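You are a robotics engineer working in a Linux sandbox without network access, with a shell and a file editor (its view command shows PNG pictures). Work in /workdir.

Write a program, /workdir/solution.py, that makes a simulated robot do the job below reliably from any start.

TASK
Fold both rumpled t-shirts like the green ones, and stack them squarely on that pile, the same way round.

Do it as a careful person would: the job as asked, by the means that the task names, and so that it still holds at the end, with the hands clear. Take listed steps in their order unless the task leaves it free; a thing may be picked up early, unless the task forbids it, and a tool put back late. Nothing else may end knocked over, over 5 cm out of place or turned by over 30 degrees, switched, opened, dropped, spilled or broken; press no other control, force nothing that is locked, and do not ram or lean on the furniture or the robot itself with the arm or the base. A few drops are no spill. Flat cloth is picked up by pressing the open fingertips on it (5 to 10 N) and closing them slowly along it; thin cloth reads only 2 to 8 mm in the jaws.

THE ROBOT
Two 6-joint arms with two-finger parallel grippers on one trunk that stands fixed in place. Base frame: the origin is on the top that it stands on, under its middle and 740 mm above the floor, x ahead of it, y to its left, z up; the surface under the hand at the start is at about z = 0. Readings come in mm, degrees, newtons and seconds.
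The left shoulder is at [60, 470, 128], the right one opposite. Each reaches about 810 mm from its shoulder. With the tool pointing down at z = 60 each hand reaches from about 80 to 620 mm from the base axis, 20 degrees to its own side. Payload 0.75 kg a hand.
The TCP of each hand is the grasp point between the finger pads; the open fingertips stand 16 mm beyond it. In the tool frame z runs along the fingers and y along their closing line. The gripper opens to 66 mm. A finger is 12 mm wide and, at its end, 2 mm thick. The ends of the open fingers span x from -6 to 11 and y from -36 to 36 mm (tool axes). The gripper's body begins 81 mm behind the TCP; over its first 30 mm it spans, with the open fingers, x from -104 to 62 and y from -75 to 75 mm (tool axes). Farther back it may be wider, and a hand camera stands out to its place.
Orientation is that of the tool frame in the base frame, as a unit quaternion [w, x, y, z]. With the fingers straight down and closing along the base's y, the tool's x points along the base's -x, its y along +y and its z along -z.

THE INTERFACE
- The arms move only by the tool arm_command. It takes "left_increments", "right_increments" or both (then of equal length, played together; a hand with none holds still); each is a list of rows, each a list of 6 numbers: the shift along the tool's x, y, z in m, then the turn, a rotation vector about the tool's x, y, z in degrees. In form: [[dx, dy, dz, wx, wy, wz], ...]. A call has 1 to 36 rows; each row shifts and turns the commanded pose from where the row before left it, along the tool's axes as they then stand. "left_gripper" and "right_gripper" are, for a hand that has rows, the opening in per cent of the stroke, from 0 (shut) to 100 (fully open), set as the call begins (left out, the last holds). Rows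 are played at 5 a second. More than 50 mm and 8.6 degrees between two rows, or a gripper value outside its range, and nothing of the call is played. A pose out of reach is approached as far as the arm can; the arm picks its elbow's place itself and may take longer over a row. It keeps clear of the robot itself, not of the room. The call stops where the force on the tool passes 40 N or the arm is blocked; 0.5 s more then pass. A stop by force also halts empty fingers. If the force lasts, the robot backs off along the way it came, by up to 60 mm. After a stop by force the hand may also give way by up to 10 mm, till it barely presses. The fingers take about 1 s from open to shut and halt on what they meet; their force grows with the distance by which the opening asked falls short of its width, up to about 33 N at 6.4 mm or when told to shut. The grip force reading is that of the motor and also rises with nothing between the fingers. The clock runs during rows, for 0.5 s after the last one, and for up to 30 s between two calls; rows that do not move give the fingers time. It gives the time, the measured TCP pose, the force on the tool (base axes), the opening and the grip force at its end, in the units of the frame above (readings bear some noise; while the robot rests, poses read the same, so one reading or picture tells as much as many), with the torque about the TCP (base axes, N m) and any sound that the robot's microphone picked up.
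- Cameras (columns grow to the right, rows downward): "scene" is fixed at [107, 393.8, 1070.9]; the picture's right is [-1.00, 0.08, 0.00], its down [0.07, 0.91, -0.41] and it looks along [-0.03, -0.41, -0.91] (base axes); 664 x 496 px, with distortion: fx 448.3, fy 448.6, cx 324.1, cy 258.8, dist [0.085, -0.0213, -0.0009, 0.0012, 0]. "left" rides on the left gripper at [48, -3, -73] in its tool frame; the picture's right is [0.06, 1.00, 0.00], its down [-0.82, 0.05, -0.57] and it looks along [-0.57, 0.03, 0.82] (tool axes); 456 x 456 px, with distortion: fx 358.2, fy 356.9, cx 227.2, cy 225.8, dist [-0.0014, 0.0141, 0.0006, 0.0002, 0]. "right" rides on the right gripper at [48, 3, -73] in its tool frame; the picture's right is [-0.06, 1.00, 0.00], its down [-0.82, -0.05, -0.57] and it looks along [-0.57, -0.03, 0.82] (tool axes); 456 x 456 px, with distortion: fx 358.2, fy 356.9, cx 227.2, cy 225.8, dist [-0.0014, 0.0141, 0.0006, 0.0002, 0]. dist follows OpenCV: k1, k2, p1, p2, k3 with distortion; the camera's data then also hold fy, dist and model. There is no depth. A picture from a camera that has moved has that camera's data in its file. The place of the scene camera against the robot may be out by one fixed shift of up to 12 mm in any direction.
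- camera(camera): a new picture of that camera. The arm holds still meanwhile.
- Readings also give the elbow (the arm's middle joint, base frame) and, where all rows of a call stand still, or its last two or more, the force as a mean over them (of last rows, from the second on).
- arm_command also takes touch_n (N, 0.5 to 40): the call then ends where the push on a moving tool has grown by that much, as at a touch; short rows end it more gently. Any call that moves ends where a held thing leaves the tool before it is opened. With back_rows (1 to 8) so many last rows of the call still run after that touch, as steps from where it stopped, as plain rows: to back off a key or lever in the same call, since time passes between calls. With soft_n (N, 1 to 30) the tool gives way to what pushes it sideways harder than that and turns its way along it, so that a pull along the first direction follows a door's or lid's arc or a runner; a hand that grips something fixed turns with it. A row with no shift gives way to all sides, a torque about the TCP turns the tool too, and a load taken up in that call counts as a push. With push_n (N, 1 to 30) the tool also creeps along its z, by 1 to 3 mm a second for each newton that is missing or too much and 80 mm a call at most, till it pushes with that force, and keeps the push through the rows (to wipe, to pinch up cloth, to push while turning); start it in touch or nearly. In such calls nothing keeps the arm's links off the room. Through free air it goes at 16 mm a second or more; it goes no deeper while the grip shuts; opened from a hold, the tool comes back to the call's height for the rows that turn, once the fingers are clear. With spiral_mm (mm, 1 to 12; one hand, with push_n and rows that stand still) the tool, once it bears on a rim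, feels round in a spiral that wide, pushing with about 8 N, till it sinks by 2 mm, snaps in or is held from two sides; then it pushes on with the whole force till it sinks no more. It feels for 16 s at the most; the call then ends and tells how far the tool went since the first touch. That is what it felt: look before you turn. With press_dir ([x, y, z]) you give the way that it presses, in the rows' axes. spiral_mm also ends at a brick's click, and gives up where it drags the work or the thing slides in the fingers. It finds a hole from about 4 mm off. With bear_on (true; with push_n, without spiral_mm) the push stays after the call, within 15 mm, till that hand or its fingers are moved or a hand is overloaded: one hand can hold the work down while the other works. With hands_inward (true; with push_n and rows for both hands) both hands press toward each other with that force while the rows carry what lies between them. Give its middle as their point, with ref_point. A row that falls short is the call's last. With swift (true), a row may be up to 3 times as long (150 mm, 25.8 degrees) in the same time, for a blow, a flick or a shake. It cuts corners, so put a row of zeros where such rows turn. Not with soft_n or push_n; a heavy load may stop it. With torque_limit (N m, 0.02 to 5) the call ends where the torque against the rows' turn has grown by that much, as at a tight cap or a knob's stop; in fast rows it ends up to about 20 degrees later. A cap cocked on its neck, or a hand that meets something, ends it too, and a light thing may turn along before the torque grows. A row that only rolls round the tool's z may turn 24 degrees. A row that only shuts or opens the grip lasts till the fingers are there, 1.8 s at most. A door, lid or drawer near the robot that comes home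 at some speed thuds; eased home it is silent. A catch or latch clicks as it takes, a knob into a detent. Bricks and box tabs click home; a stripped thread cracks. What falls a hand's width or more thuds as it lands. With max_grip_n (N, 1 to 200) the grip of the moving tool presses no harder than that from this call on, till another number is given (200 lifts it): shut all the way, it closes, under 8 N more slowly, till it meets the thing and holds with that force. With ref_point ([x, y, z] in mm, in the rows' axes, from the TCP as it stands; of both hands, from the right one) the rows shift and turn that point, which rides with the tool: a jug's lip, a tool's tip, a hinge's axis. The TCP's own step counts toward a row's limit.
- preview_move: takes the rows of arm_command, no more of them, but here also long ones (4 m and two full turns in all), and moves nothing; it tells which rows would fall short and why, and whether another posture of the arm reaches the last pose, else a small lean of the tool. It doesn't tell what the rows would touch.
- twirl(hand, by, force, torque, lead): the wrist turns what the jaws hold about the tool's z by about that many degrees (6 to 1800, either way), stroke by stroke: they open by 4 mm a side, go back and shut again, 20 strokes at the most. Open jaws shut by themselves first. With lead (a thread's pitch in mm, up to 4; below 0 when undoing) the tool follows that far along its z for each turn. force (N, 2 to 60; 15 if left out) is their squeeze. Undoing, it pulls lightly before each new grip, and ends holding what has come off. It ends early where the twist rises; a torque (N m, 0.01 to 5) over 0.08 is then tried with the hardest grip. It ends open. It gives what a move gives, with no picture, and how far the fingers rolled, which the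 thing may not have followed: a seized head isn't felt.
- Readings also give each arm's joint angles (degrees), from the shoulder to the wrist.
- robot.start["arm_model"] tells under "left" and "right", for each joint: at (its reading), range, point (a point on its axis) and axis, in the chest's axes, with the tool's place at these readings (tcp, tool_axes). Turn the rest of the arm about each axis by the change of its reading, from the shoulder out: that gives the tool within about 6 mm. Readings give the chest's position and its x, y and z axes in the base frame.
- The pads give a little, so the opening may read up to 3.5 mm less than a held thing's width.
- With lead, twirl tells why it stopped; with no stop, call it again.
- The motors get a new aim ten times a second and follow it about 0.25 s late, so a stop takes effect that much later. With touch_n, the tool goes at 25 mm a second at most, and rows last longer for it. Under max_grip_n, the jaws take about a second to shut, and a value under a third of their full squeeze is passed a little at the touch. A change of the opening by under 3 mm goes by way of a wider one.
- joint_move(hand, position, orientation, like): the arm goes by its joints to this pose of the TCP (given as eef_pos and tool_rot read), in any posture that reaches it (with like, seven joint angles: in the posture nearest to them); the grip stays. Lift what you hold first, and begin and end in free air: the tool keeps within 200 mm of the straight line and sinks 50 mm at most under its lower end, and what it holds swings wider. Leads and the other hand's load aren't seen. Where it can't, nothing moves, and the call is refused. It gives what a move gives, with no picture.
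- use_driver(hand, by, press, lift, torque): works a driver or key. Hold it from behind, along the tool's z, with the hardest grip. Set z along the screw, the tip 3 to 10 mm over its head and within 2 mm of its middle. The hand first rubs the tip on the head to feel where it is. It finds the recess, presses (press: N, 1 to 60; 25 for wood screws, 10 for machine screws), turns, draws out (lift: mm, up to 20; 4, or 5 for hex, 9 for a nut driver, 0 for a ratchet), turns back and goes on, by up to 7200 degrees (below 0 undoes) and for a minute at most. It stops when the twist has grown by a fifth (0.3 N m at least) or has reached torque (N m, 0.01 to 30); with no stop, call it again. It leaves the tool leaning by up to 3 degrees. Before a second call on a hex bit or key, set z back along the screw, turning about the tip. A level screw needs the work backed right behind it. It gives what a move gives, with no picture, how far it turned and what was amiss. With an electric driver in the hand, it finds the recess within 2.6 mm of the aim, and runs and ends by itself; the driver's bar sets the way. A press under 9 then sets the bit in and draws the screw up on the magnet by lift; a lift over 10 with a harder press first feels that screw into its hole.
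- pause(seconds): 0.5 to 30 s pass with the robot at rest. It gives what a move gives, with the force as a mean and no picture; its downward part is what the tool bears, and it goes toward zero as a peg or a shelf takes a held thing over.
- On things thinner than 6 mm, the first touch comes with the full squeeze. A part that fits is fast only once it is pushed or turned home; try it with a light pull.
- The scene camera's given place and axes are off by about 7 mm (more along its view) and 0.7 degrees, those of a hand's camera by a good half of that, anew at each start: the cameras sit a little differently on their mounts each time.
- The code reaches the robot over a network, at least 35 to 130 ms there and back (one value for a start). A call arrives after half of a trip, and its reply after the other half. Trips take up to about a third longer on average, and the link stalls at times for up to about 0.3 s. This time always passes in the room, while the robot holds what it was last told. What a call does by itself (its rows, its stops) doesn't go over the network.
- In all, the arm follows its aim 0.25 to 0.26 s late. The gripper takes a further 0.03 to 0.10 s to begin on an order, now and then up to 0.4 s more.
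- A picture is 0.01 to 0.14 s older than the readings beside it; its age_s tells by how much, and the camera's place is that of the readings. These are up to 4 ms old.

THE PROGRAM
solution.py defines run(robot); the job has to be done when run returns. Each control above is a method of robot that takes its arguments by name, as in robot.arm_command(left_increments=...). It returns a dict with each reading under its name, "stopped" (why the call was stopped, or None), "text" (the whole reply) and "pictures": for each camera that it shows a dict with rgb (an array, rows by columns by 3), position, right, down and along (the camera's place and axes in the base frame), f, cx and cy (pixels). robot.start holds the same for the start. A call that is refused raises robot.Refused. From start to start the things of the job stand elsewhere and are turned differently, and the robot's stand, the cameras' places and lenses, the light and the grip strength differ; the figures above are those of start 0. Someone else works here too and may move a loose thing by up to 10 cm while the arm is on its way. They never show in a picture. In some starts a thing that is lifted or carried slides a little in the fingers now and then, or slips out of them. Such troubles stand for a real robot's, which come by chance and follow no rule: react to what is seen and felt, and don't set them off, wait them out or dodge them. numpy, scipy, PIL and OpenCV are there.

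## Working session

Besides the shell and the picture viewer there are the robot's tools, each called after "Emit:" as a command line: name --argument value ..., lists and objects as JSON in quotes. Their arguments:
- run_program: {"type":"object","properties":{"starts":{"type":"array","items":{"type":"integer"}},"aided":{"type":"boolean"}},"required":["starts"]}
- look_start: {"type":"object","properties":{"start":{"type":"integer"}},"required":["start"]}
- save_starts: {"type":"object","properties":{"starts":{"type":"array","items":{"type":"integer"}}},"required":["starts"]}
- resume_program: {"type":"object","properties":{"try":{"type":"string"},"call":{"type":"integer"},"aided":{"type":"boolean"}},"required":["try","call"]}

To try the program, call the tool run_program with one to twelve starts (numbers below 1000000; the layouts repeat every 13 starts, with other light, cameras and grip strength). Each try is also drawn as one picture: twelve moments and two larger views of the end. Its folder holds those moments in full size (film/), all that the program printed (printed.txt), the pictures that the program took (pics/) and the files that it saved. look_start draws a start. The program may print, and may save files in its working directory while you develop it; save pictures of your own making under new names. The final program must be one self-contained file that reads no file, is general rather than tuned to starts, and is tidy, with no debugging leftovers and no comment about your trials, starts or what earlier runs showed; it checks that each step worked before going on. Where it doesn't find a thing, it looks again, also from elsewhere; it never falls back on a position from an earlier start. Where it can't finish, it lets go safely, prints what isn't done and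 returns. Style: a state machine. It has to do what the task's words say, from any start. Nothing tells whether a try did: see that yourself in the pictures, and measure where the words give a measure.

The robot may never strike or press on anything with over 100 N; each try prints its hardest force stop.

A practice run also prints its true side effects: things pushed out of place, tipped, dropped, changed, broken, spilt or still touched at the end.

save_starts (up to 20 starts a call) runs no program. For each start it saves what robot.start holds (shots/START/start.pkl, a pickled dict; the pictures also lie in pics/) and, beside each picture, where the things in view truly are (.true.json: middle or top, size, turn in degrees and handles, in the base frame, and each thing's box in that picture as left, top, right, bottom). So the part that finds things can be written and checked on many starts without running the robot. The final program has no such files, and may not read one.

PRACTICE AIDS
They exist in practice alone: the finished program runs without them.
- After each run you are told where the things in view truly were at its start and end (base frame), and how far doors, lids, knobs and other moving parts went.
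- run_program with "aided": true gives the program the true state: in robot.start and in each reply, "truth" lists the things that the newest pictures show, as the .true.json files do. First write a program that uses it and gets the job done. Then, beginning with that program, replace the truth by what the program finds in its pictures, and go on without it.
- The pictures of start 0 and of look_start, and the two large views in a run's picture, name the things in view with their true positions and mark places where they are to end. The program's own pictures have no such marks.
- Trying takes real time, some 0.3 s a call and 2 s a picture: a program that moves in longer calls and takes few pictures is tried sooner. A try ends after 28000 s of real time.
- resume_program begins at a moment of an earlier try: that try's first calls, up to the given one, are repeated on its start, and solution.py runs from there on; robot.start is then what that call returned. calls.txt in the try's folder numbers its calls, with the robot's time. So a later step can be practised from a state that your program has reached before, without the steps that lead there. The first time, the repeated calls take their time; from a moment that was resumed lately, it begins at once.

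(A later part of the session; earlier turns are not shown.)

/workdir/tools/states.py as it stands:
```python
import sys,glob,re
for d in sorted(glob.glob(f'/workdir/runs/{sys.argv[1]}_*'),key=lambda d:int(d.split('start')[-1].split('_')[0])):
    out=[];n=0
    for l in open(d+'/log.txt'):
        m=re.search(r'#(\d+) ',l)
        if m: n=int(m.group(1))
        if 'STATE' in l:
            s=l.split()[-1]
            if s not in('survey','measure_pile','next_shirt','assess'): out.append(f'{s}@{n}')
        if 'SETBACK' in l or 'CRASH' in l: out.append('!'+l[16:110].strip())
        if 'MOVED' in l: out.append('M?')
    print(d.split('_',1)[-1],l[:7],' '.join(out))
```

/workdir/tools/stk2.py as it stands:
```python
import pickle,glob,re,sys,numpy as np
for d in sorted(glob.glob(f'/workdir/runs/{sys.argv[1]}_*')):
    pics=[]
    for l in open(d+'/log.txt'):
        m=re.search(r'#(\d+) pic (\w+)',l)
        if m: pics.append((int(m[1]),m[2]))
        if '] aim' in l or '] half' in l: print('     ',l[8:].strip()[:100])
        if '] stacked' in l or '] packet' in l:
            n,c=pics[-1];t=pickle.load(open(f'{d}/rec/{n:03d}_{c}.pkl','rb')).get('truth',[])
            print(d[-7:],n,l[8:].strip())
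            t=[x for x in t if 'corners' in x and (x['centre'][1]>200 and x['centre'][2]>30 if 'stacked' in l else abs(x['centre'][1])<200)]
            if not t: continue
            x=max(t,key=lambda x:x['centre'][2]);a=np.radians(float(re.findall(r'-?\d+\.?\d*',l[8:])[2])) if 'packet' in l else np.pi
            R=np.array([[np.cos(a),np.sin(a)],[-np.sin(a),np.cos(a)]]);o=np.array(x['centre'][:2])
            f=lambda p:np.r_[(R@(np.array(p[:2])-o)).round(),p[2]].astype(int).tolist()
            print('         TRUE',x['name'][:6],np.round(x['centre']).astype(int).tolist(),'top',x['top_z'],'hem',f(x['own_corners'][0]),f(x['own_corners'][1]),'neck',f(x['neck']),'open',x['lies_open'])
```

```bash
cd /workdir; cat src/a_head.py src/e_hands.py src/dbg.py; cat tools/mk.sh
```

```text
import itertools
import re

import cv2
import numpy as np
from scipy import ndimage, optimize
from scipy.spatial.transform import Rotation

HANDS = ("left", "right")
OTHER = {"left": "right", "right": "left"}
SIDE = {"left": 1.0, "right": -1.0}


class Setback(Exception):
    """A step did not work, so the shirt has to be looked at anew."""


class Missed(Setback):
    """The cloth was not caught and lies much as it did, so the step may be tried again."""


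class Blocked(Setback):
    """A move did not get to its end."""


def unit(v):
    v = np.asarray(v, float)
    return v / max(np.linalg.norm(v), 1e-9)


def norm(v):
    return float(np.linalg.norm(v))


def heading(v):
    return float(np.degrees(np.arctan2(v[1], v[0])))


def towards(degrees):
    return np.array([np.cos(np.radians(degrees)), np.sin(np.radians(degrees))])


def wrap(degrees, period=360.0):
    return (degrees + period / 2) % period - period / 2


def across(v):
    """The vector turned a quarter turn to the left."""
    return np.array([-v[1], v[0]], float)


def turned(points, degrees):
    c, s = towards(degrees)
    return np.asarray(points, float) @ np.array([[c, s], [-s, c]])



# ---------------------------------------------------------------- handling cloth

TRAVEL_HEIGHT = 125.0
PINCH_GAP, PINCH_PUSH = 34.0, 6.0


class Grip:
    """Where the open jaws come down, and the heading along which they close.

    With slant, the finger toward that heading stands higher. With follow at 1, that finger keeps its place as they close.
    """

    def __init__(self, centre, closing, gap=PINCH_GAP, slant=0.0, follow=0.0):
        self.centre, self.closing, self.gap, self.slant = np.asarray(centre, float), closing, gap, slant
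        ahead, self.raised = gap / 2 * towards(slant)
        self.shift = follow * ahead * towards(closing)
        self.held = self.centre + ahead * towards(closing)


def edge_grip(edge, inward, bite, gap=PINCH_GAP, slant=0.0, follow=0.0):
    """A grip with one finger outside an edge and the other that far inside it."""
    return Grip(edge + (bite - gap / 2 * towards(slant)[0]) * inward, heading(inward), gap, slant, follow)


def arc(start, end, height):
    """Way points that turn held cloth over like a page, from one pose to another."""
    return [start + (end - start) * share + [0, 0, height * lift, 0, 0, 0]
            for share, lift in ((0.1, 0.65), (0.45, 1), (0.8, 0.7), (1, 0.15), (1, 0))]


class Hands:
    """Looks for cloth, pinches it up, carries it and lets it go. Places are on the map unless they are poses."""

    def __init__(self, robot):
        self.arms = Arms(robot)
        self.eyes = Eyes(robot, self.arms)
        self.offset = {h: np.zeros(2) for h in HANDS}
        self.floor = {h: 0.0 for h in HANDS}
        self.tried = []

    # -------- looking

    def rest(self, hand, watched, choice=0):
        """A pose beside the work in which the arm does not hide the watched places from the scene camera."""
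        arms, camera = self.arms, self.eyes.scene_camera
        rays = np.c_[watched, np.zeros(len(watched))] - camera
        rays /= np.linalg.norm(rays, axis=1)[:, None]
        ranked = []
        for inward in (0, -20, 25, 50, 70):
            bearing = -SIDE[hand] * inward
            p = pose(arms.shoulder[hand][:2] + 320 * towards(bearing), 260 if inward < 0 else 200, bearing)
            if p[1] < 500:
                balls = arms.balls(hand, p)
                gaps = np.linalg.norm(np.cross((balls[:, :3] - camera)[:, None], rays), axis=2) - balls[:, 3:]
                ranked.append((np.mean(gaps.min(axis=0) < 15) + abs(inward) / 1000, p))
        return sorted(ranked, key=lambda r: r[0])[choice % len(ranked)][1]

    def travel(self, ways, **options):
        """Takes empty hands up from the table and through their way points."""
        arms = self.arms
        arms.move({h: [arms.at_height(h, max(TRAVEL_HEIGHT, arms.aim[h][2])), *way] for h, way in ways.items()},
                  swing=True, speed=400, swift=True, **options)

    def park(self, watched, hands=HANDS, choice=0):
        ways = {h: [self.rest(h, watched, choice)] for h in hands}
        ways = {h: way for h, way in ways.items() if norm(way[0] - self.arms.aim[h]) > 1}
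        if ways:
            self.travel(ways, wait=1)
            for h in ways:
                log('   resync', h, self.arms.lag(h))
                self.arms.resync(h)

    def view_from(self, hand, *way):
        self.travel({hand: way}, wait=2, jaws={hand: STROKE})
        return self.eyes.view(hand)

    def view_of(self, xy):
        """The view of a place on the table by the nearer hand's camera."""
        arms = self.arms
        hand = arms.nearest_hand(xy)
        bearing, radius = arms.bearing(hand, xy), np.clip(arms.radius(hand, xy) - 110, 220, 450)
        return self.view_from(hand, pose(arms.shoulder[hand][:2] + radius * towards(bearing), 270.0, bearing))

    def scene_views(self, watched):
        for choice in range(4):
            self.park(watched, choice=choice)
            yield self.eyes.view("scene")

    def hand_views(self):
        for hand, inward in itertools.product(HANDS, (85, 55, 25, 0)):
            yield self.view_of(self.arms.shoulder[hand][:2] + 380 * towards(-SIDE[hand] * inward))

    def look(self, colour, watched, z):
        """The cloth as the scene camera sees it with the arms out of the way; the hands' cameras add what it misses."""
        off_scene = self.eyes.off_scene
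        best, hidden = None, 0.9
        for tries, view in enumerate(self.scene_views(watched)):
            sight = view.sight(colour, z).main_part()
            if sight.hidden_share(off_scene) < hidden:
                best, hidden = sight, sight.hidden_share(off_scene)
            log('look', area(sight.cloth), sight.hidden_share(off_scene))
            if hidden < 0.12 + 0.06 * tries:
                break
        if best is None:
            best = max((view.sight(colour, z).main_part() for view in self.hand_views()), key=lambda s: area(s.cloth))
            if area(best.cloth) < 8000:
                raise Setback("a shirt is not to be seen")
            return best
        cut_off = MAP_XY[best.cloth & off_scene]
        if len(cut_off) > 40:
            spot = cut_off.mean(axis=0)
            near = self.view_of(spot).sight(colour, z)
            shift, agreement = match(near, best, spot, np.zeros(2), 50.0, 130.0)
            log('patched', spot, shift, agreement)
            best = best.patched(off_scene, near, shift).main_part()
        return best

    def locate(self, hand, sight, colour, z):
        """Finds, with the hand's camera, how far its readings lie from the map here."""
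        tips = self.arms.tips(hand)[:2]
        guess, doubt = self.eyes.offset(hand, tips)
        offset, agreement = match(self.eyes.view(hand).sight(colour, z), sight, tips, guess, doubt + 6)
        log('match', hand, tips, 'guess', guess, 'got', offset, agreement)
        if agreement > 0.88 and norm(offset - guess) < 3 * doubt + 15:
            self.eyes.learn(hand, tips, offset, 5.0)
            return offset
        return guess

    # -------- taking hold

    def holds(self, hand):
        return self.arms.jaws[hand] == 0 and 0.8 < self.arms.opening(hand) < 25

    def held_at(self, hand):
        return self.arms.tips(hand)[:2] - self.offset[hand]

    def postures(self, grips, care, level=0.0, **limits):
        """The poses for these grips, and their cost."""
        arms = self.arms
        return arms.best_postures({h: arms.postures(h, self.eyes.for_arm(h, g.centre), level, g.closing, care, g.slant, **limits)
                                   for h, g in grips.items()})

    def press(self, ways, push, **options):
        """A move in which the hands also creep along their fingers till they push with this force."""
        arms = self.arms
        arms.move(ways, push_n=push, **options)
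        for h in ways:
            fingers = arms.axes(h)[:, 2]
            crept = np.r_[fingers * (fingers @ (arms.tips(h) - arms.sent[h][:3]) + 1.5), 0, 0, 0]
            arms.sent[h], arms.aim[h] = arms.sent[h] + crept, arms.aim[h] + crept

    def touch_down(self, grips, sight, colour, care=1.0, level=0.0, thickness=4.0, hover=32.0, push=PINCH_PUSH, **limits):
        """Sets the open fingertips on the cloth at each grip, led by the hands' cameras."""
        arms = self.arms
        self.tried += [grip.centre for grip in grips.values()]
        poses, _ = self.postures(grips, care, level, **limits)
        if not poses:
            raise Setback("the hands cannot get at the cloth")
        log('pinch', {h: np.round(p).tolist() for h, p in poses.items()}, arms.clearance(poses))
        ways = {}
        for h, p in poses.items():
            heights = level + hover + grips[h].raised + np.array([45, 15, 0])
            ways[h] = [pose(p, z, *p[3:]) for z in (max(TRAVEL_HEIGHT, heights[0]), *heights)]
        self.travel(ways, jaws={h: g.gap for h, g in grips.items()})
        if self.eyes.view("scene").sight(colour, level + thickness).has_moved_since(sight):
            raise Missed("the shirt has been moved")
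        for h, grip in grips.items():
            self.offset[h] = self.locate(h, sight, colour, level + thickness)
            step = grip.centre - self.held_at(h)
            low = level + max(thickness - grip.raised, grip.raised) + 8
            ways[h] = [arms.shifted(h, step, down) + np.r_[0, 0, 0, arms.lag(h)[3:]] for down in (-5, low - arms.tips(h)[2])]
        arms.move(ways, speed=120)
        misses = {h: g.centre - self.held_at(h) for h, g in grips.items()}
        self.press({h: arms.shifted(h, np.clip(miss, -6, 6)) for h, miss in misses.items()}, push, wait=3 + int(thickness / 4))
        too_light = {h: arms.aim[h] for h in grips if arms.push(h) < 0.6 * push}
        if too_light and thickness < 20:
            self.press(too_light, push, wait=2)
        for h in grips: log('contact', h, 'miss', grips[h].centre - self.held_at(h), 'z', arms.tips(h)[2] - grips[h].raised, 'F', arms.push(h))
        if P.get('peek'): peek(self, *grips)

    def pinch(self, grips, sight, colour, rock=0.0, **how):
        """Presses the open fingertips on the cloth at each grip and closes them along it."""
        arms = self.arms
        self.touch_down(grips, sight, colour, **how)
        ease = {h: np.clip((arms.push(h) - 15) / 3, -1.5, 3) for h in grips}
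        closed = {h: arms.shifted(h, g.shift, ease[h], rock * towards(g.closing)) for h, g in grips.items()}
        try:
            arms.move(closed, speed=30, wait=3, jaws=dict.fromkeys(grips, 0.0))
        except Blocked:
            # Cloth that bunches under the fingertips can stop them; a little higher they shut.
            arms.move({h: pose(p, arms.tips(h)[2] + 3, *p[3:]) for h, p in closed.items()},
                      speed=30, wait=4, jaws=dict.fromkeys(grips, 0.0))
        for h in grips:
            self.floor[h] = arms.tips(h)[2]
            log('pinched', h, 'miss', grips[h].held - self.held_at(h), arms.tips(h)[2], arms.opening(h))
        if P.get('peek'): peek(self, *grips)
        if not all(self.holds(h) for h in grips):
            self.let_go({h: -2 * g.shift for h, g in grips.items()})
            raise Missed("a hand caught no cloth")

    # -------- carrying and letting go

    def carry(self, ways, holding=None, **options):
        """A move after which the hands must still hold their cloth."""
        self.arms.move(ways, **options)
        for hand in ways if holding is None else holding:
            if not self.holds(hand):
                raise Setback(f"the cloth slipped from the {hand} hand")

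    def trace(self, ways, holding=None, **options):
        """Goes through the way points one by one, each time making up for the lag of the soft joints."""
        arms = self.arms
        for points in zip(*ways.values()):
            lags = {h: arms.lag(h) if arms.tips(h)[2] > self.floor[h] + 3 else pose((0, 0), 10, 0) for h in ways}
            self.carry({h: p + lags[h] for h, p in zip(ways, points)}, holding, **options)
            log('   traced', {h: (p - arms.measured(h)).round().astype(int).tolist() for h, p in zip(ways, points)})
            if P.get('peek', 0) > 1: peek(self, 'scene')

    def let_go(self, wipes, gap=22.0, rise=0.0):
        """Opens the jaws and draws each hand off low in its direction, which brushes the pinched edge flat."""
        arms = self.arms
        ways = {h: [arms.measured(h) + np.r_[share * wipe, (0.3 + 0.7 * share) * rise, 0, 0, 0] for share in (0.5, 1)]
                for h, wipe in wipes.items()}
        arms.move({h: arms.shifted(h, z=0.3 * rise) for h in wipes}, jaws=dict.fromkeys(wipes, gap))
        if any(wipe.any() for wipe in wipes.values()):
            self.trace(ways, [], speed=120)
        arms.move({h: arms.shifted(h, 0.2 * wipe, 75) for h, wipe in wipes.items()})

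    def set_down(self, place):
        """Lowers what the hands still hold onto the table near this place, and opens them."""
        arms = self.arms
        holding = [h for h in HANDS if self.holds(h)]
        if any(arms.tips(h)[2] > 50 for h in holding):
            self.park([place], [h for h in HANDS if h not in holding])
            step = place - np.mean([arms.aim[h][:2] for h in holding], axis=0)
            step -= np.clip(step, -60, 60)
            rise = max(0.0, 320 - arms.aim[holding[0]][2]) if norm(step) > 120 else 0.0
            arms.move({h: [arms.shifted(h, 0.1 * step, 0.7 * rise), arms.shifted(h, step, rise),
                           arms.shifted(h, step, 50 - arms.aim[h][2]) * [1, 1, 1, 1, 0.4, 0]] for h in holding})
        self.let_go({h: np.zeros(2) for h in HANDS}, gap=45.0)

import os, time, pickle, json
START = int(os.getcwd().split('start')[-1].split('_')[0]) if 'start' in os.getcwd() else -1
_T0 = time.time()
def log(*a):
    with open('log.txt', 'a') as f:
        print(f'[{time.time()-_T0:5.0f}]', *[np.round(x, 1).tolist() if isinstance(x, np.ndarray) else (round(float(x), 2) if isinstance(x, (float, np.floating)) else x) for x in a], file=f)
class Spy:
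    def __init__(s, r):
        s._r = r; s.start = r.start; s.Refused = r.Refused; s.n = 0; s.truth = r.start.get('truth'); s.last = r.start
        os.makedirs('rec', exist_ok=True)
        pickle.dump(r.start, open('rec/000_start.pkl', 'wb'))
    def th(s, name):
        for t in s.truth or []:
            if t['name'].startswith(name): return t
    def __getattr__(s, name):
        def f(**kw):
            r = getattr(s._r, name)(**kw); s.n += 1; s.last = {**s.last, **r}
            if r.get('truth'): s.truth = r['truth']
            if name == 'camera':
                pickle.dump(s.last, open(f"rec/{s.n:03d}_{kw['camera']}.pkl", 'wb'))
                log(f"   #{s.n} pic {kw['camera']}")
            else:
                o = {k: v for k, v in kw.items() if 'incr' not in k}
                for h in HANDS:
                    if h + '_increments' in kw:
                        log(f"   #{s.n} t={r['clock']:.1f} {h[0]} n={len(kw[h+'_increments'])} p={r[h+'_eef_pos']} F={r[h+'_contact_force']} o={r[h+'_opening']} ff={r[h+'_finger_force']}", ' '.join(f'{k}={v if not isinstance(v,float) else round(v)}' for k, v in o.items()), ('STOP ' + r['stopped'][:110]) if r['stopped'] else '')
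                ex = [l for l in r['text'].split('\n') if not l.startswith(('left_', 'right_', 'chest', 'clock', 'left joints', 'right joints', 'stopped'))]
                if ex: log('      text:', ' | '.join(ex)[:300])
            return r
        return f
def guard(f):
    def g(robot):
        import traceback
        try: f(robot)
        except Exception: log('CRASH', traceback.format_exc()); print('CRASH', traceback.format_exc()[-200:])
    return g

P = {}
RESUME = None
class _Pk(pickle.Pickler):
    def persistent_id(s, o):
        if isinstance(o, Spy): return 'robot'
        if isinstance(o, type) and globals().get(o.__name__) is o and o.__name__ != 'Rotation': return o.__name__
def dump(job, state):
    import gzip
    with gzip.open(f'rec/state_{job.robot.n:03d}.gz', 'wb', 1) as f: _Pk(f, 4).dump((job, state.__name__, job.robot.n))
def restore(robot, path):
    import gzip
    class U(pickle.Unpickler):
        def persistent_load(s, k): return robot if k == 'robot' else globals()[k]
    job, name, robot.n = U(gzip.open(path, 'rb')).load()
    robot.last = {**job.arms.reading, **robot.last}
    return job, getattr(job, P.get('state', name))
def peek(job, *cams):
    for c in cams or ('scene', 'left', 'right'): job.eyes.robot.camera(camera=c)
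_move = Arms.move
def _logged(s, ways, **k):
    r = _move(s, ways, **k)
    with open('lags.txt', 'a') as f:
        for h in ways: print(json.dumps([s.robot.n, h, s.sent[h].round(2).tolist(), s.measured(h).round(2).tolist(), list(s.reading[h + '_joint angles']), 'push_n' in k]), file=f)
    return r
Arms.move = _logged
cd /workdir; cat src/a_head.py src/b_arms.py src/c_vision.py src/d_shape.py src/dbg.py src/e_hands.py src/f_job.py > solution.py; echo "$1" >> solution.py; echo 'run=guard(run)' >> solution.py
```

```bash
cd /workdir; sed -n 280,335p src/f_job.py; cat src/d_shape.py
```

```text
                hold = self.best_hold(points, face_up=points is not hems)
                if hold:
                    self.hold_and_lay(*hold, *how)
                    return self.assess
        return self.unfurl

    def spread(self):
        """Takes the open shirt by its shoulders and drapes it, face down, along the table beside the pile."""
        arms, hands, frame = self.arms, self.hands, self.shirt.frame
        local = frame.local(MAP_XY[self.sight.cloth])
        face = -1 if self.sight.face_up else 1
        hold = np.clip(min(side * reach(local, 1, SHOULDER[0] - 24, side) for side in (1, -1)) - 14, 118, 130)
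        hold = hold if face > 0 else P.get('over', 100.0)
        drop = np.interp(hold, (NECK[1], SHOULDER[1], CUFF_TOP[1]), (NECK[0], SHOULDER[0], CUFF_TOP[0])) - 27
        collar = min(self.pile_on_map()[:, 1].min() - 20, WORK_AREA[:, 1].max() + 20)
        board = Frame((self.eyes.on_map((BOARD_X, 0.0))[0], collar - NECK[0]), BOARD_HEADING)

        def stations(yaws, width, *rows):
            ways = {h: [] for h in HANDS}
            for (centre, z, angle), h in itertools.product(rows, HANDS):
                xy = self.eyes.for_arm(h, centre + SIDE[h] * width / 2 * towards(angle))
                # Low down, a hand that reaches over the pile stands upright to keep off it.
                lean = np.interp(z, (60, 250), (0, 32)) if h == self.pile.hand and xy[0] > centre[0] else 27 + 5 * SIDE[h]
                ways[h].append(pose(xy, hands.floor[h] + z, yaws[h] + angle, lean))
            return ways

        def drape(yaws, angle):
            path = ((40, drop - 70), (drop - 55, 130), (drop - 14, 55), (drop, 10))
            return stations(yaws, 2 * hold - 4, *[(board.place((along, 0)), z, angle) for along, z in path])

        choices = []
        for side in (1, -1):
            asides = {h: side * SIDE[h] * hold for h in HANDS}
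            grips = {h: edge_grip(frame.place((reach(local, 0, v), v)), -frame.ahead, 27.0, slant=3.0) for h, v in asides.items()}
            line, new_line = 90 + wrap(frame.angle + side * 90 - 90), board.angle + side * face * 90
            poses, cost = hands.postures(grips, 1.5)
            if poses and abs(line - 90) <= 110:
                yaws = {h: p[3] - line - wrap(p[3] - line, 180.0) for h, p in poses.items()}
                if arms.can_follow(drape(yaws, new_line)):
                    choices.append((cost, grips, yaws, line, new_line))
        if not choices:
            return self.open_out
        _, grips, yaws, line, new_line = min(choices, key=lambda c: c[0])
        log('spread hold', hold, line, new_line, board.origin)
        hands.pinch(grips, self.sight, self.shirt.colour, care=1.5)
        hands.carry(stations(yaws, 2 * hold - 22, (frame.place((drop - 70, 0)), 130, line),
                             (self.eyes.on_map(HANGING_PLACE), drop + 60, (line + new_line) / 2),
                             (board.place((60, -25)), drop + 50, new_line)))
        hands.trace(stations(yaws, 2 * hold - 4, (board.place((-30, -5)), drop + 25, new_line)), wait=2)
        hands.trace(drape(yaws, new_line), speed=200)
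        hands.let_go({h: 32 * board.ahead for h in HANDS})
        self.laid_down(board.place(PATTERN))
        self.shirt.spreads += 1
        return self.assess

    # -------- folding


# ---------------------------------------------------------------- the shape of a t-shirt
# The pattern has x from the hem to the neck and y to the side, in mm.

HEM, ARMPIT, CUFF_LOW, CUFF_TOP = (0, 144), (232, 144), (226, 188), (306, 230)
SHOULDER, NECK, NAPE, CHEST = (349, 126), (385, 50), (373, 0), (268, 0)
PRINT_RADIUS = 40.0
HALF_PATTERN = np.array([HEM, ARMPIT, CUFF_LOW, CUFF_TOP, SHOULDER, NECK], float)
PATTERN = np.vstack([HALF_PATTERN, NAPE, HALF_PATTERN[::-1] * [1, -1]])
COARSE = 3


def both_sides(point):
    return np.array([point, point], float) * [[1, 1], [1, -1]]


def evenly(polygon, step):
    closed = np.vstack([polygon, polygon[:1]])
    along = np.r_[0, np.cumsum(np.linalg.norm(np.diff(closed, axis=0), axis=1))]
    at = np.linspace(0, along[-1], int(along[-1] / step), endpoint=False)
    return np.c_[np.interp(at, along, closed[:, 0]), np.interp(at, along, closed[:, 1])]


def filled(polygons, shape=MAP_XY.shape[:2], corner=MAP_CORNER, cell=CELL):
    mask = np.zeros(shape, np.uint8)
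    for polygon in polygons:
        cv2.fillPoly(mask, [np.round((polygon - corner)[:, ::-1] / cell * 16).astype(np.int32)], 1, shift=4)
    return mask > 0


class Lie:
    """How a shirt lies: the pattern, doubled over along one line.

    The values are the line's middle and heading on the table, the same in the pattern,
    and the share of its extent that the cloth keeps on either side of the line and along it.
    """

    RIM = evenly(PATTERN, 12.0)

    def __init__(self, values, score=0.0):
        self.values, self.score = np.array(values, float), score

    def from_line(self, points):
        return turned(np.asarray(points) - self.values[3:5], -self.values[5])

    def on_table(self, local):
        depth = np.abs(local[..., 1]) * np.where(local[..., 1] > 0, *self.values[6:8])
        kept = 1 - (1 - self.values[8]) * np.exp(-depth / 200)
        return self.values[:2] + turned(np.stack([local[..., 0] * kept, depth], axis=-1), self.values[2])

    def place(self, points):
        return self.on_table(self.from_line(points))

    def parts(self):
        local = self.from_line(self.RIM)
        return [self.on_table(local[side]) for side in (local[:, 1] > 0, local[:, 1] <= 0) if side.sum() > 2]


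def climb(score, values, steps):
    """Raises the score by changing one value at a time."""
    best = score(values)
    for scale in (1.0, 0.5, 0.25):
        for _ in range(6):
            before = best
            for step in np.vstack([np.diag(steps), -np.diag(steps)]) * scale:
                trial = score(values + step)
                if trial > best:
                    values, best = values + step, trial
            if best < before + 0.001:
                break
    return values, best


def find_lies(sight):
    """The ways of lying that explain the outline and the print best, the best first."""
    line = outline(sight.cloth)
    low, high = cell_of(line.min(axis=0) - 160), cell_of(line.max(axis=0) + 160)
    window = (slice(low[0], high[0], COARSE), slice(low[1], high[1], COARSE))
    cloth = sight.cloth[window]
    # Tips of cloth and notches between them tell the most.
    share = ndimage.gaussian_filter(cloth.astype(float), 25 / (COARSE * CELL))
    gain = np.where(cloth, 1 + 12 * (1 - share) ** 3, -(0.8 + 12 * share ** 3) * np.where(sight.free[window], 1, 0.3))
    gain /= gain[cloth].sum()
    printed = MAP_XY[sight.printed][::8]
    usual = np.array([0.93, 0.93, 0.88])

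    def score(values):
        lie = Lie(values)
        total = gain[filled(lie.parts(), cloth.shape, MAP_XY[low[0], low[1]], COARSE * CELL)].sum()
        if len(printed):
            beyond = np.linalg.norm(printed - lie.place(CHEST), axis=1) - PRINT_RADIUS
            total -= min(0.2, np.mean(np.maximum(beyond, 0) ** 2) / 110.0 ** 2)
        return total - 0.5 * np.sum((values[6:] - usual) ** 2) - 2 * np.sum(np.maximum(values[6:] - 1, 0))

    hull = cv2.approxPolyDP(cv2.convexHull(line.astype(np.float32)), 20, True)[:, 0]
    guesses = []
    for a, b in sorted(zip(hull, np.roll(hull, -1, axis=0)), key=lambda edge: -norm(edge[1] - edge[0]))[:2]:
        for angle in range(0, 181, 10):
            local = turned(Lie.RIM, -angle)
            options = []
            for level in np.arange(local[:, 1].min() + 3, local[:, 1].max() + 10, 20.0):
                cut = local[np.abs(local[:, 1] - level) < 16, 0]
                middle = turned([(cut.min() + cut.max()) / 2, level], angle)
                options.append(np.r_[(a + b) / 2, heading(b - a), middle, angle, usual])
            guesses.append(max(options, key=score))
    steps = [14, 14, 4, 14, 14, 5, 0.07, 0.07, 0.05]
    lies = [Lie(*climb(score, values, steps)) for values in sorted(guesses, key=score, reverse=True)[:24]]
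    return sorted(lies, key=lambda lie: -lie.score)


class Frame:
    """Axes on the table."""

    def __init__(self, origin, angle):
        self.origin, self.angle = np.asarray(origin, float), wrap(angle)
        self.ahead, self.aside = towards(angle), towards(angle + 90)

    def place(self, points):
        return self.origin + turned(points, self.angle)

    def local(self, points):
        return turned(np.asarray(points) - self.origin, -self.angle)


def fit_open(sight):
    """The frame in which the pattern lies best on the cloth, and the share by which the two overlap."""
    cloth = sight.cloth
    beyond = CELL * (ndimage.distance_transform_edt(~cloth) - ndimage.distance_transform_edt(cloth))
    weights = np.where(np.abs(Lie.RIM[:, 1]) > HEM[1] + 5, 0.3, 1.0)

    def misfit(values):
        cells = (Frame(values[:2], values[2]).place(Lie.RIM * values[3:]) - MAP_CORNER) / CELL
        return np.r_[weights * ndimage.map_coordinates(beyond, cells.T, order=1, mode="nearest"), 100 * (values[3:] - 1)]

    fits = []
    for angle in range(0, 360, 45):
        start = np.r_[MAP_XY[cloth].mean(axis=0) - 0.52 * NECK[0] * towards(angle), angle, 1, 1]
        values = optimize.least_squares(misfit, start, loss="soft_l1", f_scale=8, x_scale=[1, 1, 0.3, 0.005, 0.005],
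                                        bounds=([-np.inf] * 3 + [0.85, 0.85], [np.inf] * 3 + [1.1, 1.1])).x
        frame = Frame(values[:2], values[2])
        pattern = filled([frame.place(PATTERN)])
        fits.append((frame, area(pattern & cloth) / area(pattern | cloth)))
    return max(fits, key=lambda fit: fit[1])


def side_frame(sight, frame, side):
    """The frame of an open shirt, made exact by the seam on one side and the hem next to it."""
    def edge(middle, size):
        line = frame.local(outline(sight.cloth))
        part = line[np.all(np.abs(line - middle) < size, axis=1)]
        if len(part) < 10:
            raise Setback("the shirt does not lie where it was spread")
        return part

    along_seam = (115, side * 200), (85, 140)
    frame = Frame(frame.origin, frame.angle + np.degrees(np.polyfit(*edge(*along_seam).T, 1)[0]))
    seam = np.median(edge(*along_seam)[:, 1])
    hem = np.median(edge((-20, seam - side * 45), (100, 30))[:, 0])
    return Frame(frame.place((hem, seam - side * HEM[1])), frame.angle)


class Block:
    """The rectangle that a folded shirt fills, with its length along about the given heading."""

    def __init__(self, mask, angle):
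        line = outline(mask)

        def beyond(values):
            return np.max(np.abs(Frame(values[:2], values[2]).local(line)) - values[3:] / 2, axis=1)

        angle += wrap(cv2.minAreaRect(line.astype(np.float32))[2] - angle, 90.0)
        start = np.r_[MAP_XY[mask].mean(axis=0), angle, np.ptp(turned(line, -angle), axis=0) - 10]
        values = optimize.least_squares(beyond, start, loss="soft_l1", f_scale=3).x
        self.frame = Frame(values[:2], values[2])
        self.size = values[3:] + CELL
        self.sticks_out = float(beyond(values).max())
        self.full = area(mask & filled([self.corners()])) / np.prod(self.size)

    def corners(self):
        return self.frame.place(np.array([[1, 1], [-1, 1], [-1, -1], [1, -1]]) * self.size / 2)


def reach(points, axis, at, sign=1):
    """How far the points go along one axis, toward this sign, where they cross the given value on the other."""
    if not len(points):
        raise Setback("there is no cloth where it should be")
    off = np.abs(points[:, 1 - axis] - at)
    return sign * float(np.max(sign * points[off < off.min() + 4, axis]))


class Pile:
    """The folded green shirts and what has been laid on them, as the hand next to them sees them from above.

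    Block is the outline of the green ones in that view; offsets takes a place in it to each arm's readings.
    The cloth of the topmost colour lies between the heights foot and top.
    """

    SHIRT_HEIGHT = 27.0

    def __init__(self, hand, block, offset, top):
        self.hand, self.block, self.foot, self.top = hand, block, 0.0, top
        self.offsets = dict.fromkeys(HANDS, offset)
        self.top_colour, self.top_block = GREEN, block

    def frame(self):
        return Frame(self.block.frame.origin + self.offsets[self.hand], self.block.frame.angle)

    def corners(self):
        return self.block.corners() + self.offsets[self.hand]

    def goal(self):
        """Where the next shirt goes: midway between the green ones and the top one."""
        green, top = self.block.frame, self.top_block.frame
        return Frame((green.origin + top.origin) / 2, green.angle + wrap(top.angle - green.angle) / 2)

    def distance(self, points):
        beyond = np.c_[np.abs(self.frame().local(points[:, :2])) - self.block.size / 2, points[:, 2] - self.top - 10]
        return np.linalg.norm(np.maximum(beyond, 0), axis=1)

    def follow(self, top_block):
        """Takes the whole pile to have moved as its top shirt has."""
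        old, new, frame = self.top_block.frame, top_block.frame, self.block.frame
        turn = wrap(new.angle - old.angle)
        if (norm(new.origin - old.origin) > 10 or abs(turn) > 4) and norm(top_block.size - self.top_block.size) < 15:
            self.top_block = top_block
            self.block.frame = Frame(new.place(old.local(frame.origin)), frame.angle + turn)

    def add(self, colour, block):
        self.top_colour, self.top_block = colour, block
        self.foot, self.top = self.top, self.top + self.SHIRT_HEIGHT
```

```bash
cd /workdir; python3 tools/states.py 019; python3 tools/stk2.py 019
```

```text
start48 [ 5523] make_room@16 unfurl@19 open_out@53 open_out@69 spread@85 open_out@85 spread@101 open_out@101 spread@117 open_out@117 unfurl@117 open_out@139 !Blocked('stopped in row 3 (left hand): the force on the tool passed its limit at 40 N (the rea recover@144 open_out@149 unfurl@149 open_out@182 spread@199 open_out@199 spread@215 open_out@215 spread@231 open_out@231 spread@247 open_out@247 unfurl@247 open_out@270 open_out@286 spread@302 open_out@302 !Missed('a hand caught no cloth') recover@311 spread@316 open_out@316 unfurl@316 open_out@349 open_out@365 spread@382 open_out@382 spread@398 open_out@398 spread@414 open_out@414 unfurl@414 open_out@436 open_out@452 spread@468 open_out@468 spread@484 open_out@484 finish@498
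start49 [ 5768] make_room@14 make_room@25 unfurl@28 open_out@72 open_out@89 open_out@105 open_out@121 spread@137 fold_side@156 fold_side@173 swing_strip@191 fold_in_half@202 aim_at_pile@221 stack@227 check_stack@258 unfurl@269 unfurl@309 open_out@343 open_out@359 spread@375 open_out@394 open_out@410 spread@426 fold_side@445 fold_side@462 swing_strip@480 fold_in_half@491 aim_at_pile@510 stack@516 check_stack@547 make_room@552 unfurl@554 finish@586
start50 [ 5416] make_room@16 make_room@27 unfurl@30 open_out@74 open_out@90 spread@107 open_out@107 spread@123 open_out@123 spread@139 open_out@139 unfurl@139 open_out@163 open_out@179 spread@195 open_out@195 spread@211 open_out@211 spread@227 open_out@227 unfurl@227 open_out@250 open_out@266 spread@282 open_out@282 spread@299 open_out@299 spread@315 open_out@315 unfurl@315 open_out@339 open_out@355 spread@371 open_out@371 spread@387 open_out@387 spread@403 open_out@403 unfurl@403 open_out@436 open_out@452 spread@468 open_out@468 finish@484
start51 [ 4739] make_room@16 unfurl@19 unfurl@57 !Missed('the shirt has been moved') recover@59 open_out@68 unfurl@68 open_out@101 open_out@117 spread@133 fold_side@152 fold_side@169 swing_strip@187 fold_in_half@198 aim_at_pile@218 stack@224 check_stack@255 make_room@258 unfurl@262 open_out@296 open_out@312 spread@328 fold_side@347 fold_side@364 swing_strip@382 fold_in_half@393 aim_at_pile@413 stack@419 check_stack@450 finish@453
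start52 [ 4632] make_room@14 make_room@25 unfurl@28 open_out@72 open_out@88 open_out@104 spread@120 fold_side@139 fold_side@156 swing_strip@175 fold_in_half@185 aim_at_pile@204 stack@210 check_stack@241 make_room@246 unfurl@248 open_out@292 open_out@308 spread@324 fold_side@343 fold_side@360 swing_strip@378 fold_in_half@388 aim_at_pile@407 stack@413 check_stack@445 finish@448
start53 [ 4243] make_room@16 make_room@27 unfurl@30 open_out@64 open_out@80 spread@96 open_out@115 spread@132 fold_side@151 fold_side@168 swing_strip@186 fold_in_half@197 aim_at_pile@216 stack@222 check_stack@253 make_room@256 unfurl@258 open_out@292 spread@309 fold_side@328 fold_side@345 swing_strip@363 fold_in_half@373 !Missed('a hand caught no cloth') recover@386 fold_in_half@389 aim_at_pile@409 stack@415 check_stack@448 finish@453
start54 [ 5578] make_room@14 make_room@25 unfurl@28 open_out@62 !Missed('a hand caught no cloth') recover@72 open_out@77 unfurl@77 open_out@100 open_out@116 spread@132 open_out@132 spread@148 open_out@148 spread@164 open_out@164 unfurl@164 open_out@186 open_out@202 spread@218 open_out@218 spread@234 open_out@234 spread@250 open_out@250 unfurl@250 open_out@272 spread@288 open_out@288 spread@304 open_out@304 spread@320 open_out@320 spread@336 open_out@336 unfurl@336 open_out@358 open_out@375 spread@391 open_out@391 spread@407 open_out@407 spread@423 open_out@423 unfurl@423 open_out@456 open_out@472 finish@488
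start55 [ 5593] make_room@15 unfurl@18 open_out@63 open_out@79 spread@95 fold_side@114 fold_side@131 swing_strip@149 fold_in_half@159 aim_at_pile@178 stack@184 check_stack@215 make_room@220 unfurl@222 open_out@256 open_out@272 spread@288 open_out@307 open_out@323 open_out@339 unfurl@339 open_out@373 open_out@389 open_out@406 spread@422 fold_side@441 fold_side@458 swing_strip@476 fold_in_half@487 aim_at_pile@506 stack@512 check_stack@543 finish@546
start56 [ 5370] make_room@14 make_room@25 unfurl@28 open_out@62 open_out@79 spread@95 open_out@95 open_out@111 spread@127 open_out@127 unfurl@127 open_out@160 spread@176 open_out@176 spread@192 open_out@192 spread@208 open_out@208 spread@224 open_out@224 unfurl@224 open_out@246 unfurl@246 open_out@280 spread@296 open_out@296 spread@312 open_out@312 spread@328 open_out@328 spread@344 open_out@344 unfurl@344 open_out@366 unfurl@366 open_out@389 spread@405 open_out@405 spread@421 open_out@421 spread@437 open_out@437 spread@453 open_out@453 unfurl@453 open_out@475 finish@491
start57 [ 6104] make_room@16 make_room@27 unfurl@30 open_out@64 spread@81 open_out@81 !Setback('the cloth slipped from the left hand') recover@90 unfurl@97 open_out@119 spread@135 fold_side@154 fold_side@171 swing_strip@189 fold_in_half@200 aim_at_pile@219 stack@225 check_stack@256 make_room@259 unfurl@261 open_out@294 open_out@310 spread@327 open_out@327 spread@343 open_out@343 spread@359 open_out@359 unfurl@359 open_out@392 open_out@409 spread@425 open_out@425 spread@441 open_out@441 spread@457 open_out@457 unfurl@457 open_out@479 open_out@496 spread@512 open_out@512 spread@528 open_out@528 spread@544 open_out@544 unfurl@544 open_out@566 open_out@583 finish@598
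start58 [ 5332] make_room@16 unfurl@19 open_out@52 spread@69 fold_side@88 fold_side@105 swing_strip@123 fold_in_half@134 aim_at_pile@153 stack@159 check_stack@190 make_room@193 unfurl@195 open_out@229 open_out@246 !Missed('a hand caught no cloth') recover@255 open_out@260 unfurl@260 open_out@293 open_out@309 spread@325 open_out@325 open_out@341 open_out@357 unfurl@357 open_out@390 open_out@406 spread@422 fold_side@441 fold_side@458 swing_strip@476 fold_in_half@487 aim_at_pile@506 stack@512 check_stack@543 finish@546
start59 [ 5884] make_room@16 make_room@27 make_room@38 unfurl@41 open_out@74 open_out@91 spread@107 open_out@107 spread@123 open_out@123 spread@139 open_out@139 unfurl@139 open_out@173 spread@189 open_out@189 spread@205 open_out@205 spread@222 open_out@222 spread@239 open_out@239 unfurl@239 open_out@274 spread@290 open_out@290 spread@307 open_out@307 spread@324 open_out@324 spread@341 open_out@341 unfurl@341 open_out@363 spread@379 open_out@379 !Blocked('stopped in row 14 (right hand): the force on the tool passed its limit at 44 N (the r recover@380 spread@385 open_out@385 open_out@401 spread@418 fold_side@437 fold_side@454 swing_strip@472 fold_in_half@483 aim_at_pile@503 stack@509 check_stack@541 make_room@544 unfurl@546 finish@577
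      half -189.03 199.98 22.72 drawn 158.97 3.49 {'left': [164.0, 62.0], 'right': [146.0, -68.0]}
      aim left [-3.4, -7.6] [-5.4, -11.6] 1.0 [268.6, 394.8, 75.7, -1.3, 0.9, -0.1]
      aim right [-3.4, -7.6] [-5.4, -25.6] 0.99 [265.0, 205.4, 61.2, -1.2, 41.1, -1.2]
start49 229 packet [278.3, -92.3] -169.1 [192.5, 198.2] 9.93 0.96 None
         TRUE blue t [276, -101, 14] top 39.0 hem [76, 18, 12] [85, -60, 10] neck [104, -22, 8] open 0.31
start49 261 stacked [1.3, 3.7] 0.76 [181.3, 204.7] 15.38 0.96 [[-4.4, 14.7], [2.6, 23.8]] is not the size of the green ones
         TRUE blue t [363, 299, 57] top 89.0 hem [49, -25, 48] [82, -53, 53] neck [98, -24, 42] open 0.31
      half -192.1 203.07 20.0 drawn 160.72 5.31 {'left': [162.0, 68.0], 'right': [148.0, -68.0]}
      aim left [-5.4, -11.6] [-5.4, -11.6] 1.0 [274.8, 395.0, 71.0, -1.4, 1.0, 0.2]
      aim right [-5.4, -25.6] [-3.4, -25.6] 0.99 [269.0, 195.7, 59.2, -0.7, 36.7, -1.4]
start49 518 packet [281.3, -81.3] -165.62 [184.5, 172.2] 6.48 0.99 None
         TRUE blue t [275, -92, 15] top 38.0 hem [87, 27, 16] [82, -19, 12] neck [95, -10, 10] open 0.27
start49 552 stacked [11.8, -2.3] -0.42 [177.5, 181.6] 12.9 0.98 [[-16.6, 7.4], [11.1, 3.9]] None
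         TRUE blue t [347, 298, 58] top 86.0 hem [80, 34, 49] [79, -22, 50] neck [88, -9, 42] open 0.26
      half -189.01 197.22 20.86 drawn 153.8 -7.36 {'left': [161.0, 58.0], 'right': [153.0, -58.0]}
      aim left [5.5, -21.0] [5.5, -23.0] 1.0 [262.9, 399.9, 76.4, 2.6, 1.0, 0.4]
      aim right [5.5, -21.0] [3.5, -33.0] 0.99 [274.3, 217.5, 56.9, 2.8, 43.7, -1.3]
start51 226 packet [256.2, -103.9] -156.07 [182.5, 170.3] 8.47 0.97 None
         TRUE blue t [265, -111, 15] top 40.0 hem [86, 49, 13] [85, -29, 11] neck [92, -14, 8] open 0.27
start51 258 stacked [7.1, -4.1] 3.29 [177.5, 178.5] 13.15 0.97 [[-10.4, 11.9], [10.1, 4.5]] None
         TRUE blue t [349, 304, 57] top 81.0 hem [80, 44, 48] [79, -30, 50] neck [91, 0, 42] open 0.26
      half -187.86 197.86 21.38 drawn 156.86 -3.54 {'left': [156.0, 58.0], 'right': [158.0, -56.0]}
      aim left [5.5, -23.0] [9.5, -17.0] 0.99 [256.2, 396.9, 103.5, 4.4, 0.4, 0.4]
      aim right [3.5, -33.0] [9.5, -15.0] 1.0 [269.7, 204.3, 85.5, 4.7, 41.7, -1.2]
start51 421 packet [249.7, -105.7] -157.58 [189.8, 170.2] 8.06 0.97 None
         TRUE yellow [263, -112, 14] top 36.0 hem [80, 40, 13] [70, -38, 9] neck [102, 7, 2] open 0.28
start51 453 stacked [-0.7, -16.5] 2.62 [181.7, 165.1] 16.15 0.96 [[-1.1, 19.4], [7.1, -17.2]] None
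         TRUE yellow [358, 318, 83] top 111.0 hem [71, 35, 67] [71, -29, 78] neck [91, 7, 51] open 0.26
      half -186.4 197.15 28.0 drawn 163.22 0.86 {'left': [151.0, 69.0], 'right': [145.0, -69.0]}
      aim left [1.9, 9.3] [5.9, 5.3] 1.0 [256.0, 380.4, 77.0, 3.1, 0.5, 0.4]
      aim right [1.9, 9.3] [-0.1, 11.3] 0.99 [270.2, 191.1, 58.7, 3.7, 36.0, -1.5]
start52 212 packet [283.9, -98.5] -163.32 [192.9, 180.7] 13.11 0.98 None
         TRUE blue t [287, -101, 13] top 37.0 hem [74, 45, 10] [64, -46, 9] neck [101, 2, 2] open 0.31
start52 246 stacked [7.5, 11.1] -0.17 [189.9, 185.8] 13.41 0.98 [[-6.1, -4.0], [11.9, 19.1]] None
         TRUE blue t [352, 279, 56] top 82.0 hem [67, 41, 50] [63, -46, 50] neck [100, 2, 42] open 0.29
      half -185.84 197.0 28.0 drawn 159.4 -7.91 {'left': [149.0, 67.0], 'right': [151.0, -69.0]}
      aim left [5.9, 5.3] [9.9, 7.3] 0.99 [263.7, 366.0, 105.2, 3.2, -3.5, 0.0]
      aim right [-0.1, 11.3] [3.9, 17.3] 0.99 [267.0, 186.1, 91.4, 3.5, 37.5, -1.2]
start52 415 packet [280.6, -106.1] -160.83 [191.2, 187.7] 14.31 0.97 None
         TRUE yellow [287, -109, 14] top 36.0 hem [84, 42, 17] [69, -56, 9] neck [103, 6, 2] open 0.31
start52 448 stacked [2.9, 11.2] -0.81 [180.0, 191.0] 11.9 0.96 [[-5.8, -1.0], [4.5, 21.5]] None
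         TRUE yellow [354, 278, 79] top 107.0 hem [79, 37, 68] [62, -49, 68] neck [89, 10, 45] open 0.29
      half -189.75 203.78 20.0 drawn 162.09 9.38 {'left': [154.0, 66.0], 'right': [163.0, -65.0]}
      aim left [3.8, -5.4] [1.8, -11.4] 0.99 [270.6, 397.7, 77.9, -0.7, 0.7, 0.1]
      aim right [3.8, -5.4] [-0.2, -17.4] 0.99 [271.1, 209.4, 59.2, -1.0, 41.4, -1.4]
start53 224 packet [271.0, -107.9] -156.74 [181.7, 177.3] 6.83 0.98 None
         TRUE blue t [273, -89, 16] top 52.0 hem [100, 29, 13] [79, -57, 12] neck [91, 13, 10] open 0.27
start53 256 stacked [-0.1, -0.4] 5.03 [181.1, 180.5] 12.28 0.97 [[-0.4, 10.6], [0.5, 10.1]] None
         TRUE blue t [358, 299, 57] top 89.0 hem [96, 32, 52] [80, -47, 52] neck [91, 22, 51] open 0.27
      half -191.76 200.78 20.0 drawn 160.02 8.98 {'left': [152.0, 64.0], 'right': [155.0, -66.0]}
      aim left [1.8, -11.4] [3.8, -5.4] 0.99 [264.9, 392.2, 102.2, 1.7, 0.5, 0.6]
      aim right [-0.2, -17.4] [7.8, -5.4] 0.98 [263.7, 198.7, 88.7, 1.7, 39.2, -1.2]
start53 417 packet [293.9, -108.8] -159.43 [189.8, 174.6] 10.32 0.97 None
         TRUE yellow [295, -93, 15] top 44.0 hem [76, 26, 15] [68, -36, 8] neck [96, 11, 8] open 0.27
start53 453 stacked [-13.9, -8.6] 15.83 [183.1, 175.0] 10.47 0.95 [[22.2, 21.6], [1.2, -8.1]] None
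         TRUE yellow [376, 319, 85] top 116.0 hem [48, -18, 61] [57, -27, 67] neck [95, 35, 51] open 0.26
      half -188.36 200.48 25.3 drawn 159.05 4.83 {'left': [155.0, 67.0], 'right': [149.0, -67.0]}
      aim left [6.4, 6.3] [6.4, -1.7] 1.0 [267.5, 388.6, 73.1, -0.1, 1.0, 0.2]
      aim right [6.4, 6.3] [14.4, -9.7] 0.99 [266.6, 201.7, 55.6, -0.4, 38.4, -1.1]
start55 186 packet [265.2, -91.0] -164.73 [189.7, 176.4] 8.65 0.98 None
         TRUE blue t [272, -94, 15] top 44.0 hem [76, 38, 15] [69, -33, 8] neck [98, 10, 3] open 0.29
start55 220 stacked [8.4, 7.5] -4.51 [185.5, 175.9] 12.7 0.97 [[-6.3, -4.7], [9.1, 13.4]] None
         TRUE blue t [346, 284, 56] top 85.0 hem [71, 36, 48] [59, -36, 49] neck [93, 3, 42] open 0.27
      half -187.84 198.22 28.0 drawn 162.42 -9.53 {'left': [164.0, 67.0], 'right': [148.0, -67.0]}
      aim left [6.4, -1.7] [6.4, 0.3] 0.99 [265.9, 382.3, 98.8, -2.4, 0.5, 0.2]
      aim right [14.4, -9.7] [14.4, -5.7] 0.99 [265.5, 189.1, 83.7, -2.2, 36.2, -1.2]
start55 514 packet [278.3, -100.2] -160.85 [184.1, 193.5] 7.13 0.98 None
         TRUE yellow [288, -101, 15] top 48.0 hem [102, 77, 21] [94, -55, 15] neck [97, -13, 6] open 0.3
start55 546 stacked [9.9, 2.7] -6.2 [177.8, 198.5] 16.37 0.97 [[-10.2, 14.6], [8.4, 18.1]] None
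         TRUE yellow [345, 290, 80] top 115.0 hem [91, 74, 55] [88, -63, 72] neck [90, -18, 56] open 0.29
      half -191.82 202.79 20.0 drawn 148.06 -19.59 {'left': [163.0, 61.0], 'right': [160.0, -60.0]}
      aim left [-9.4, -21.5] [-17.4, -21.5] 1.0 [270.6, 397.9, 74.5, -0.9, 0.9, 0.4]
      aim right [-9.4, -21.5] [-19.4, -31.5] 0.99 [278.2, 214.7, 60.0, -0.6, 43.6, -1.0]
start57 227 packet [287.7, -140.3] -168.83 [189.0, 173.4] 4.77 0.99 None
         TRUE blue t [286, -127, 15] top 43.0 hem [95, 20, 15] [97, -34, 10] neck [92, 3, 10] open 0.27
start57 259 stacked [2.7, -1.5] 3.46 [178.0, 178.1] 8.07 0.98 [[-7.5, 9.7], [1.9, 7.1]] None
         TRUE blue t [357, 301, 56] top 83.0 hem [90, 36, 54] [97, -27, 49] neck [89, 10, 48] open 0.26
      half -186.34 193.19 28.0 drawn 169.25 9.97 {'left': [143.0, 71.0], 'right': [150.0, -71.0]}
      aim left [-4.1, 1.1] [-0.1, 3.1] 1.0 [266.3, 375.3, 74.4, 3.7, 0.6, 0.3]
      aim right [-4.1, 1.1] [-8.1, 3.1] 0.99 [276.2, 191.3, 59.3, 3.7, 36.5, -1.2]
start58 161 packet [256.4, -77.4] -163.36 [183.2, 195.4] 7.78 0.97 None
         TRUE blue t [286, -84, 13] top 36.0 hem [72, 44, 13] [76, -73, 7] neck [99, 2, 3] open 0.31
start58 193 stacked [-1.6, 6.0] 1.2 [185.6, 198.7] 10.0 0.97 [[1.0, 9.9], [0.1, 20.8]] None
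         TRUE blue t [359, 284, 54] top 79.0 hem [63, 47, 50] [78, -72, 49] neck [97, 5, 42] open 0.3
      half -190.08 199.54 23.89 drawn 163.98 -2.56 {'left': [147.0, 74.0], 'right': [156.0, -74.0]}
      aim left [-0.1, 3.1] [3.9, 7.1] 0.99 [265.4, 373.8, 102.8, 4.4, 0.4, 0.5]
      aim right [-8.1, 3.1] [1.9, 11.1] 0.98 [274.3, 190.1, 83.7, 4.4, 37.8, -1.4]
start58 514 packet [257.7, -98.1] -160.72 [185.8, 192.7] 5.77 0.97 None
         TRUE yellow [284, -93, 14] top 38.0 hem [87, 24, 12] [70, -35, 10] neck [97, 8, 14] open 0.29
start58 546 stacked [-12.2, 7.6] -3.63 [185.6, 187.8] 13.8 0.94 [[13.7, 5.3], [-10.0, 22.8]] None
         TRUE yellow [376, 279, 82] top 124.0 hem [5, 16, 71] [29, 44, 65] neck [96, 0, 49] open 0.28
      half -191.72 199.97 20.07 drawn 158.23 13.31 {'left': [151.0, 74.0], 'right': [151.0, -73.0]}
      aim left [-3.2, 6.7] [0.8, 8.7] 1.0 [269.4, 378.2, 76.4, 2.4, 0.7, 0.3]
      aim right [-3.2, 6.7] [-7.2, 14.7] 0.99 [278.6, 190.4, 64.2, 2.2, 36.3, -1.8]
start59 511 packet [276.4, -68.3] -163.75 [185.8, 185.8] 6.6 0.97 None
         TRUE blue t [280, -81, 14] top 35.0 hem [96, 34, 16] [51, -28, 12] neck [93, 10, 10] open 0.28
start59 544 stacked [-11.3, 7.3] -0.26 [193.6, 191.3] 15.89 0.96 [[17.8, 4.0], [-2.4, 21.8]] None
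         TRUE blue t [381, 276, 57] top 94.0 hem [43, 29, 42] [29, 39, 42] neck [107, 6, 42] open 0.3
```

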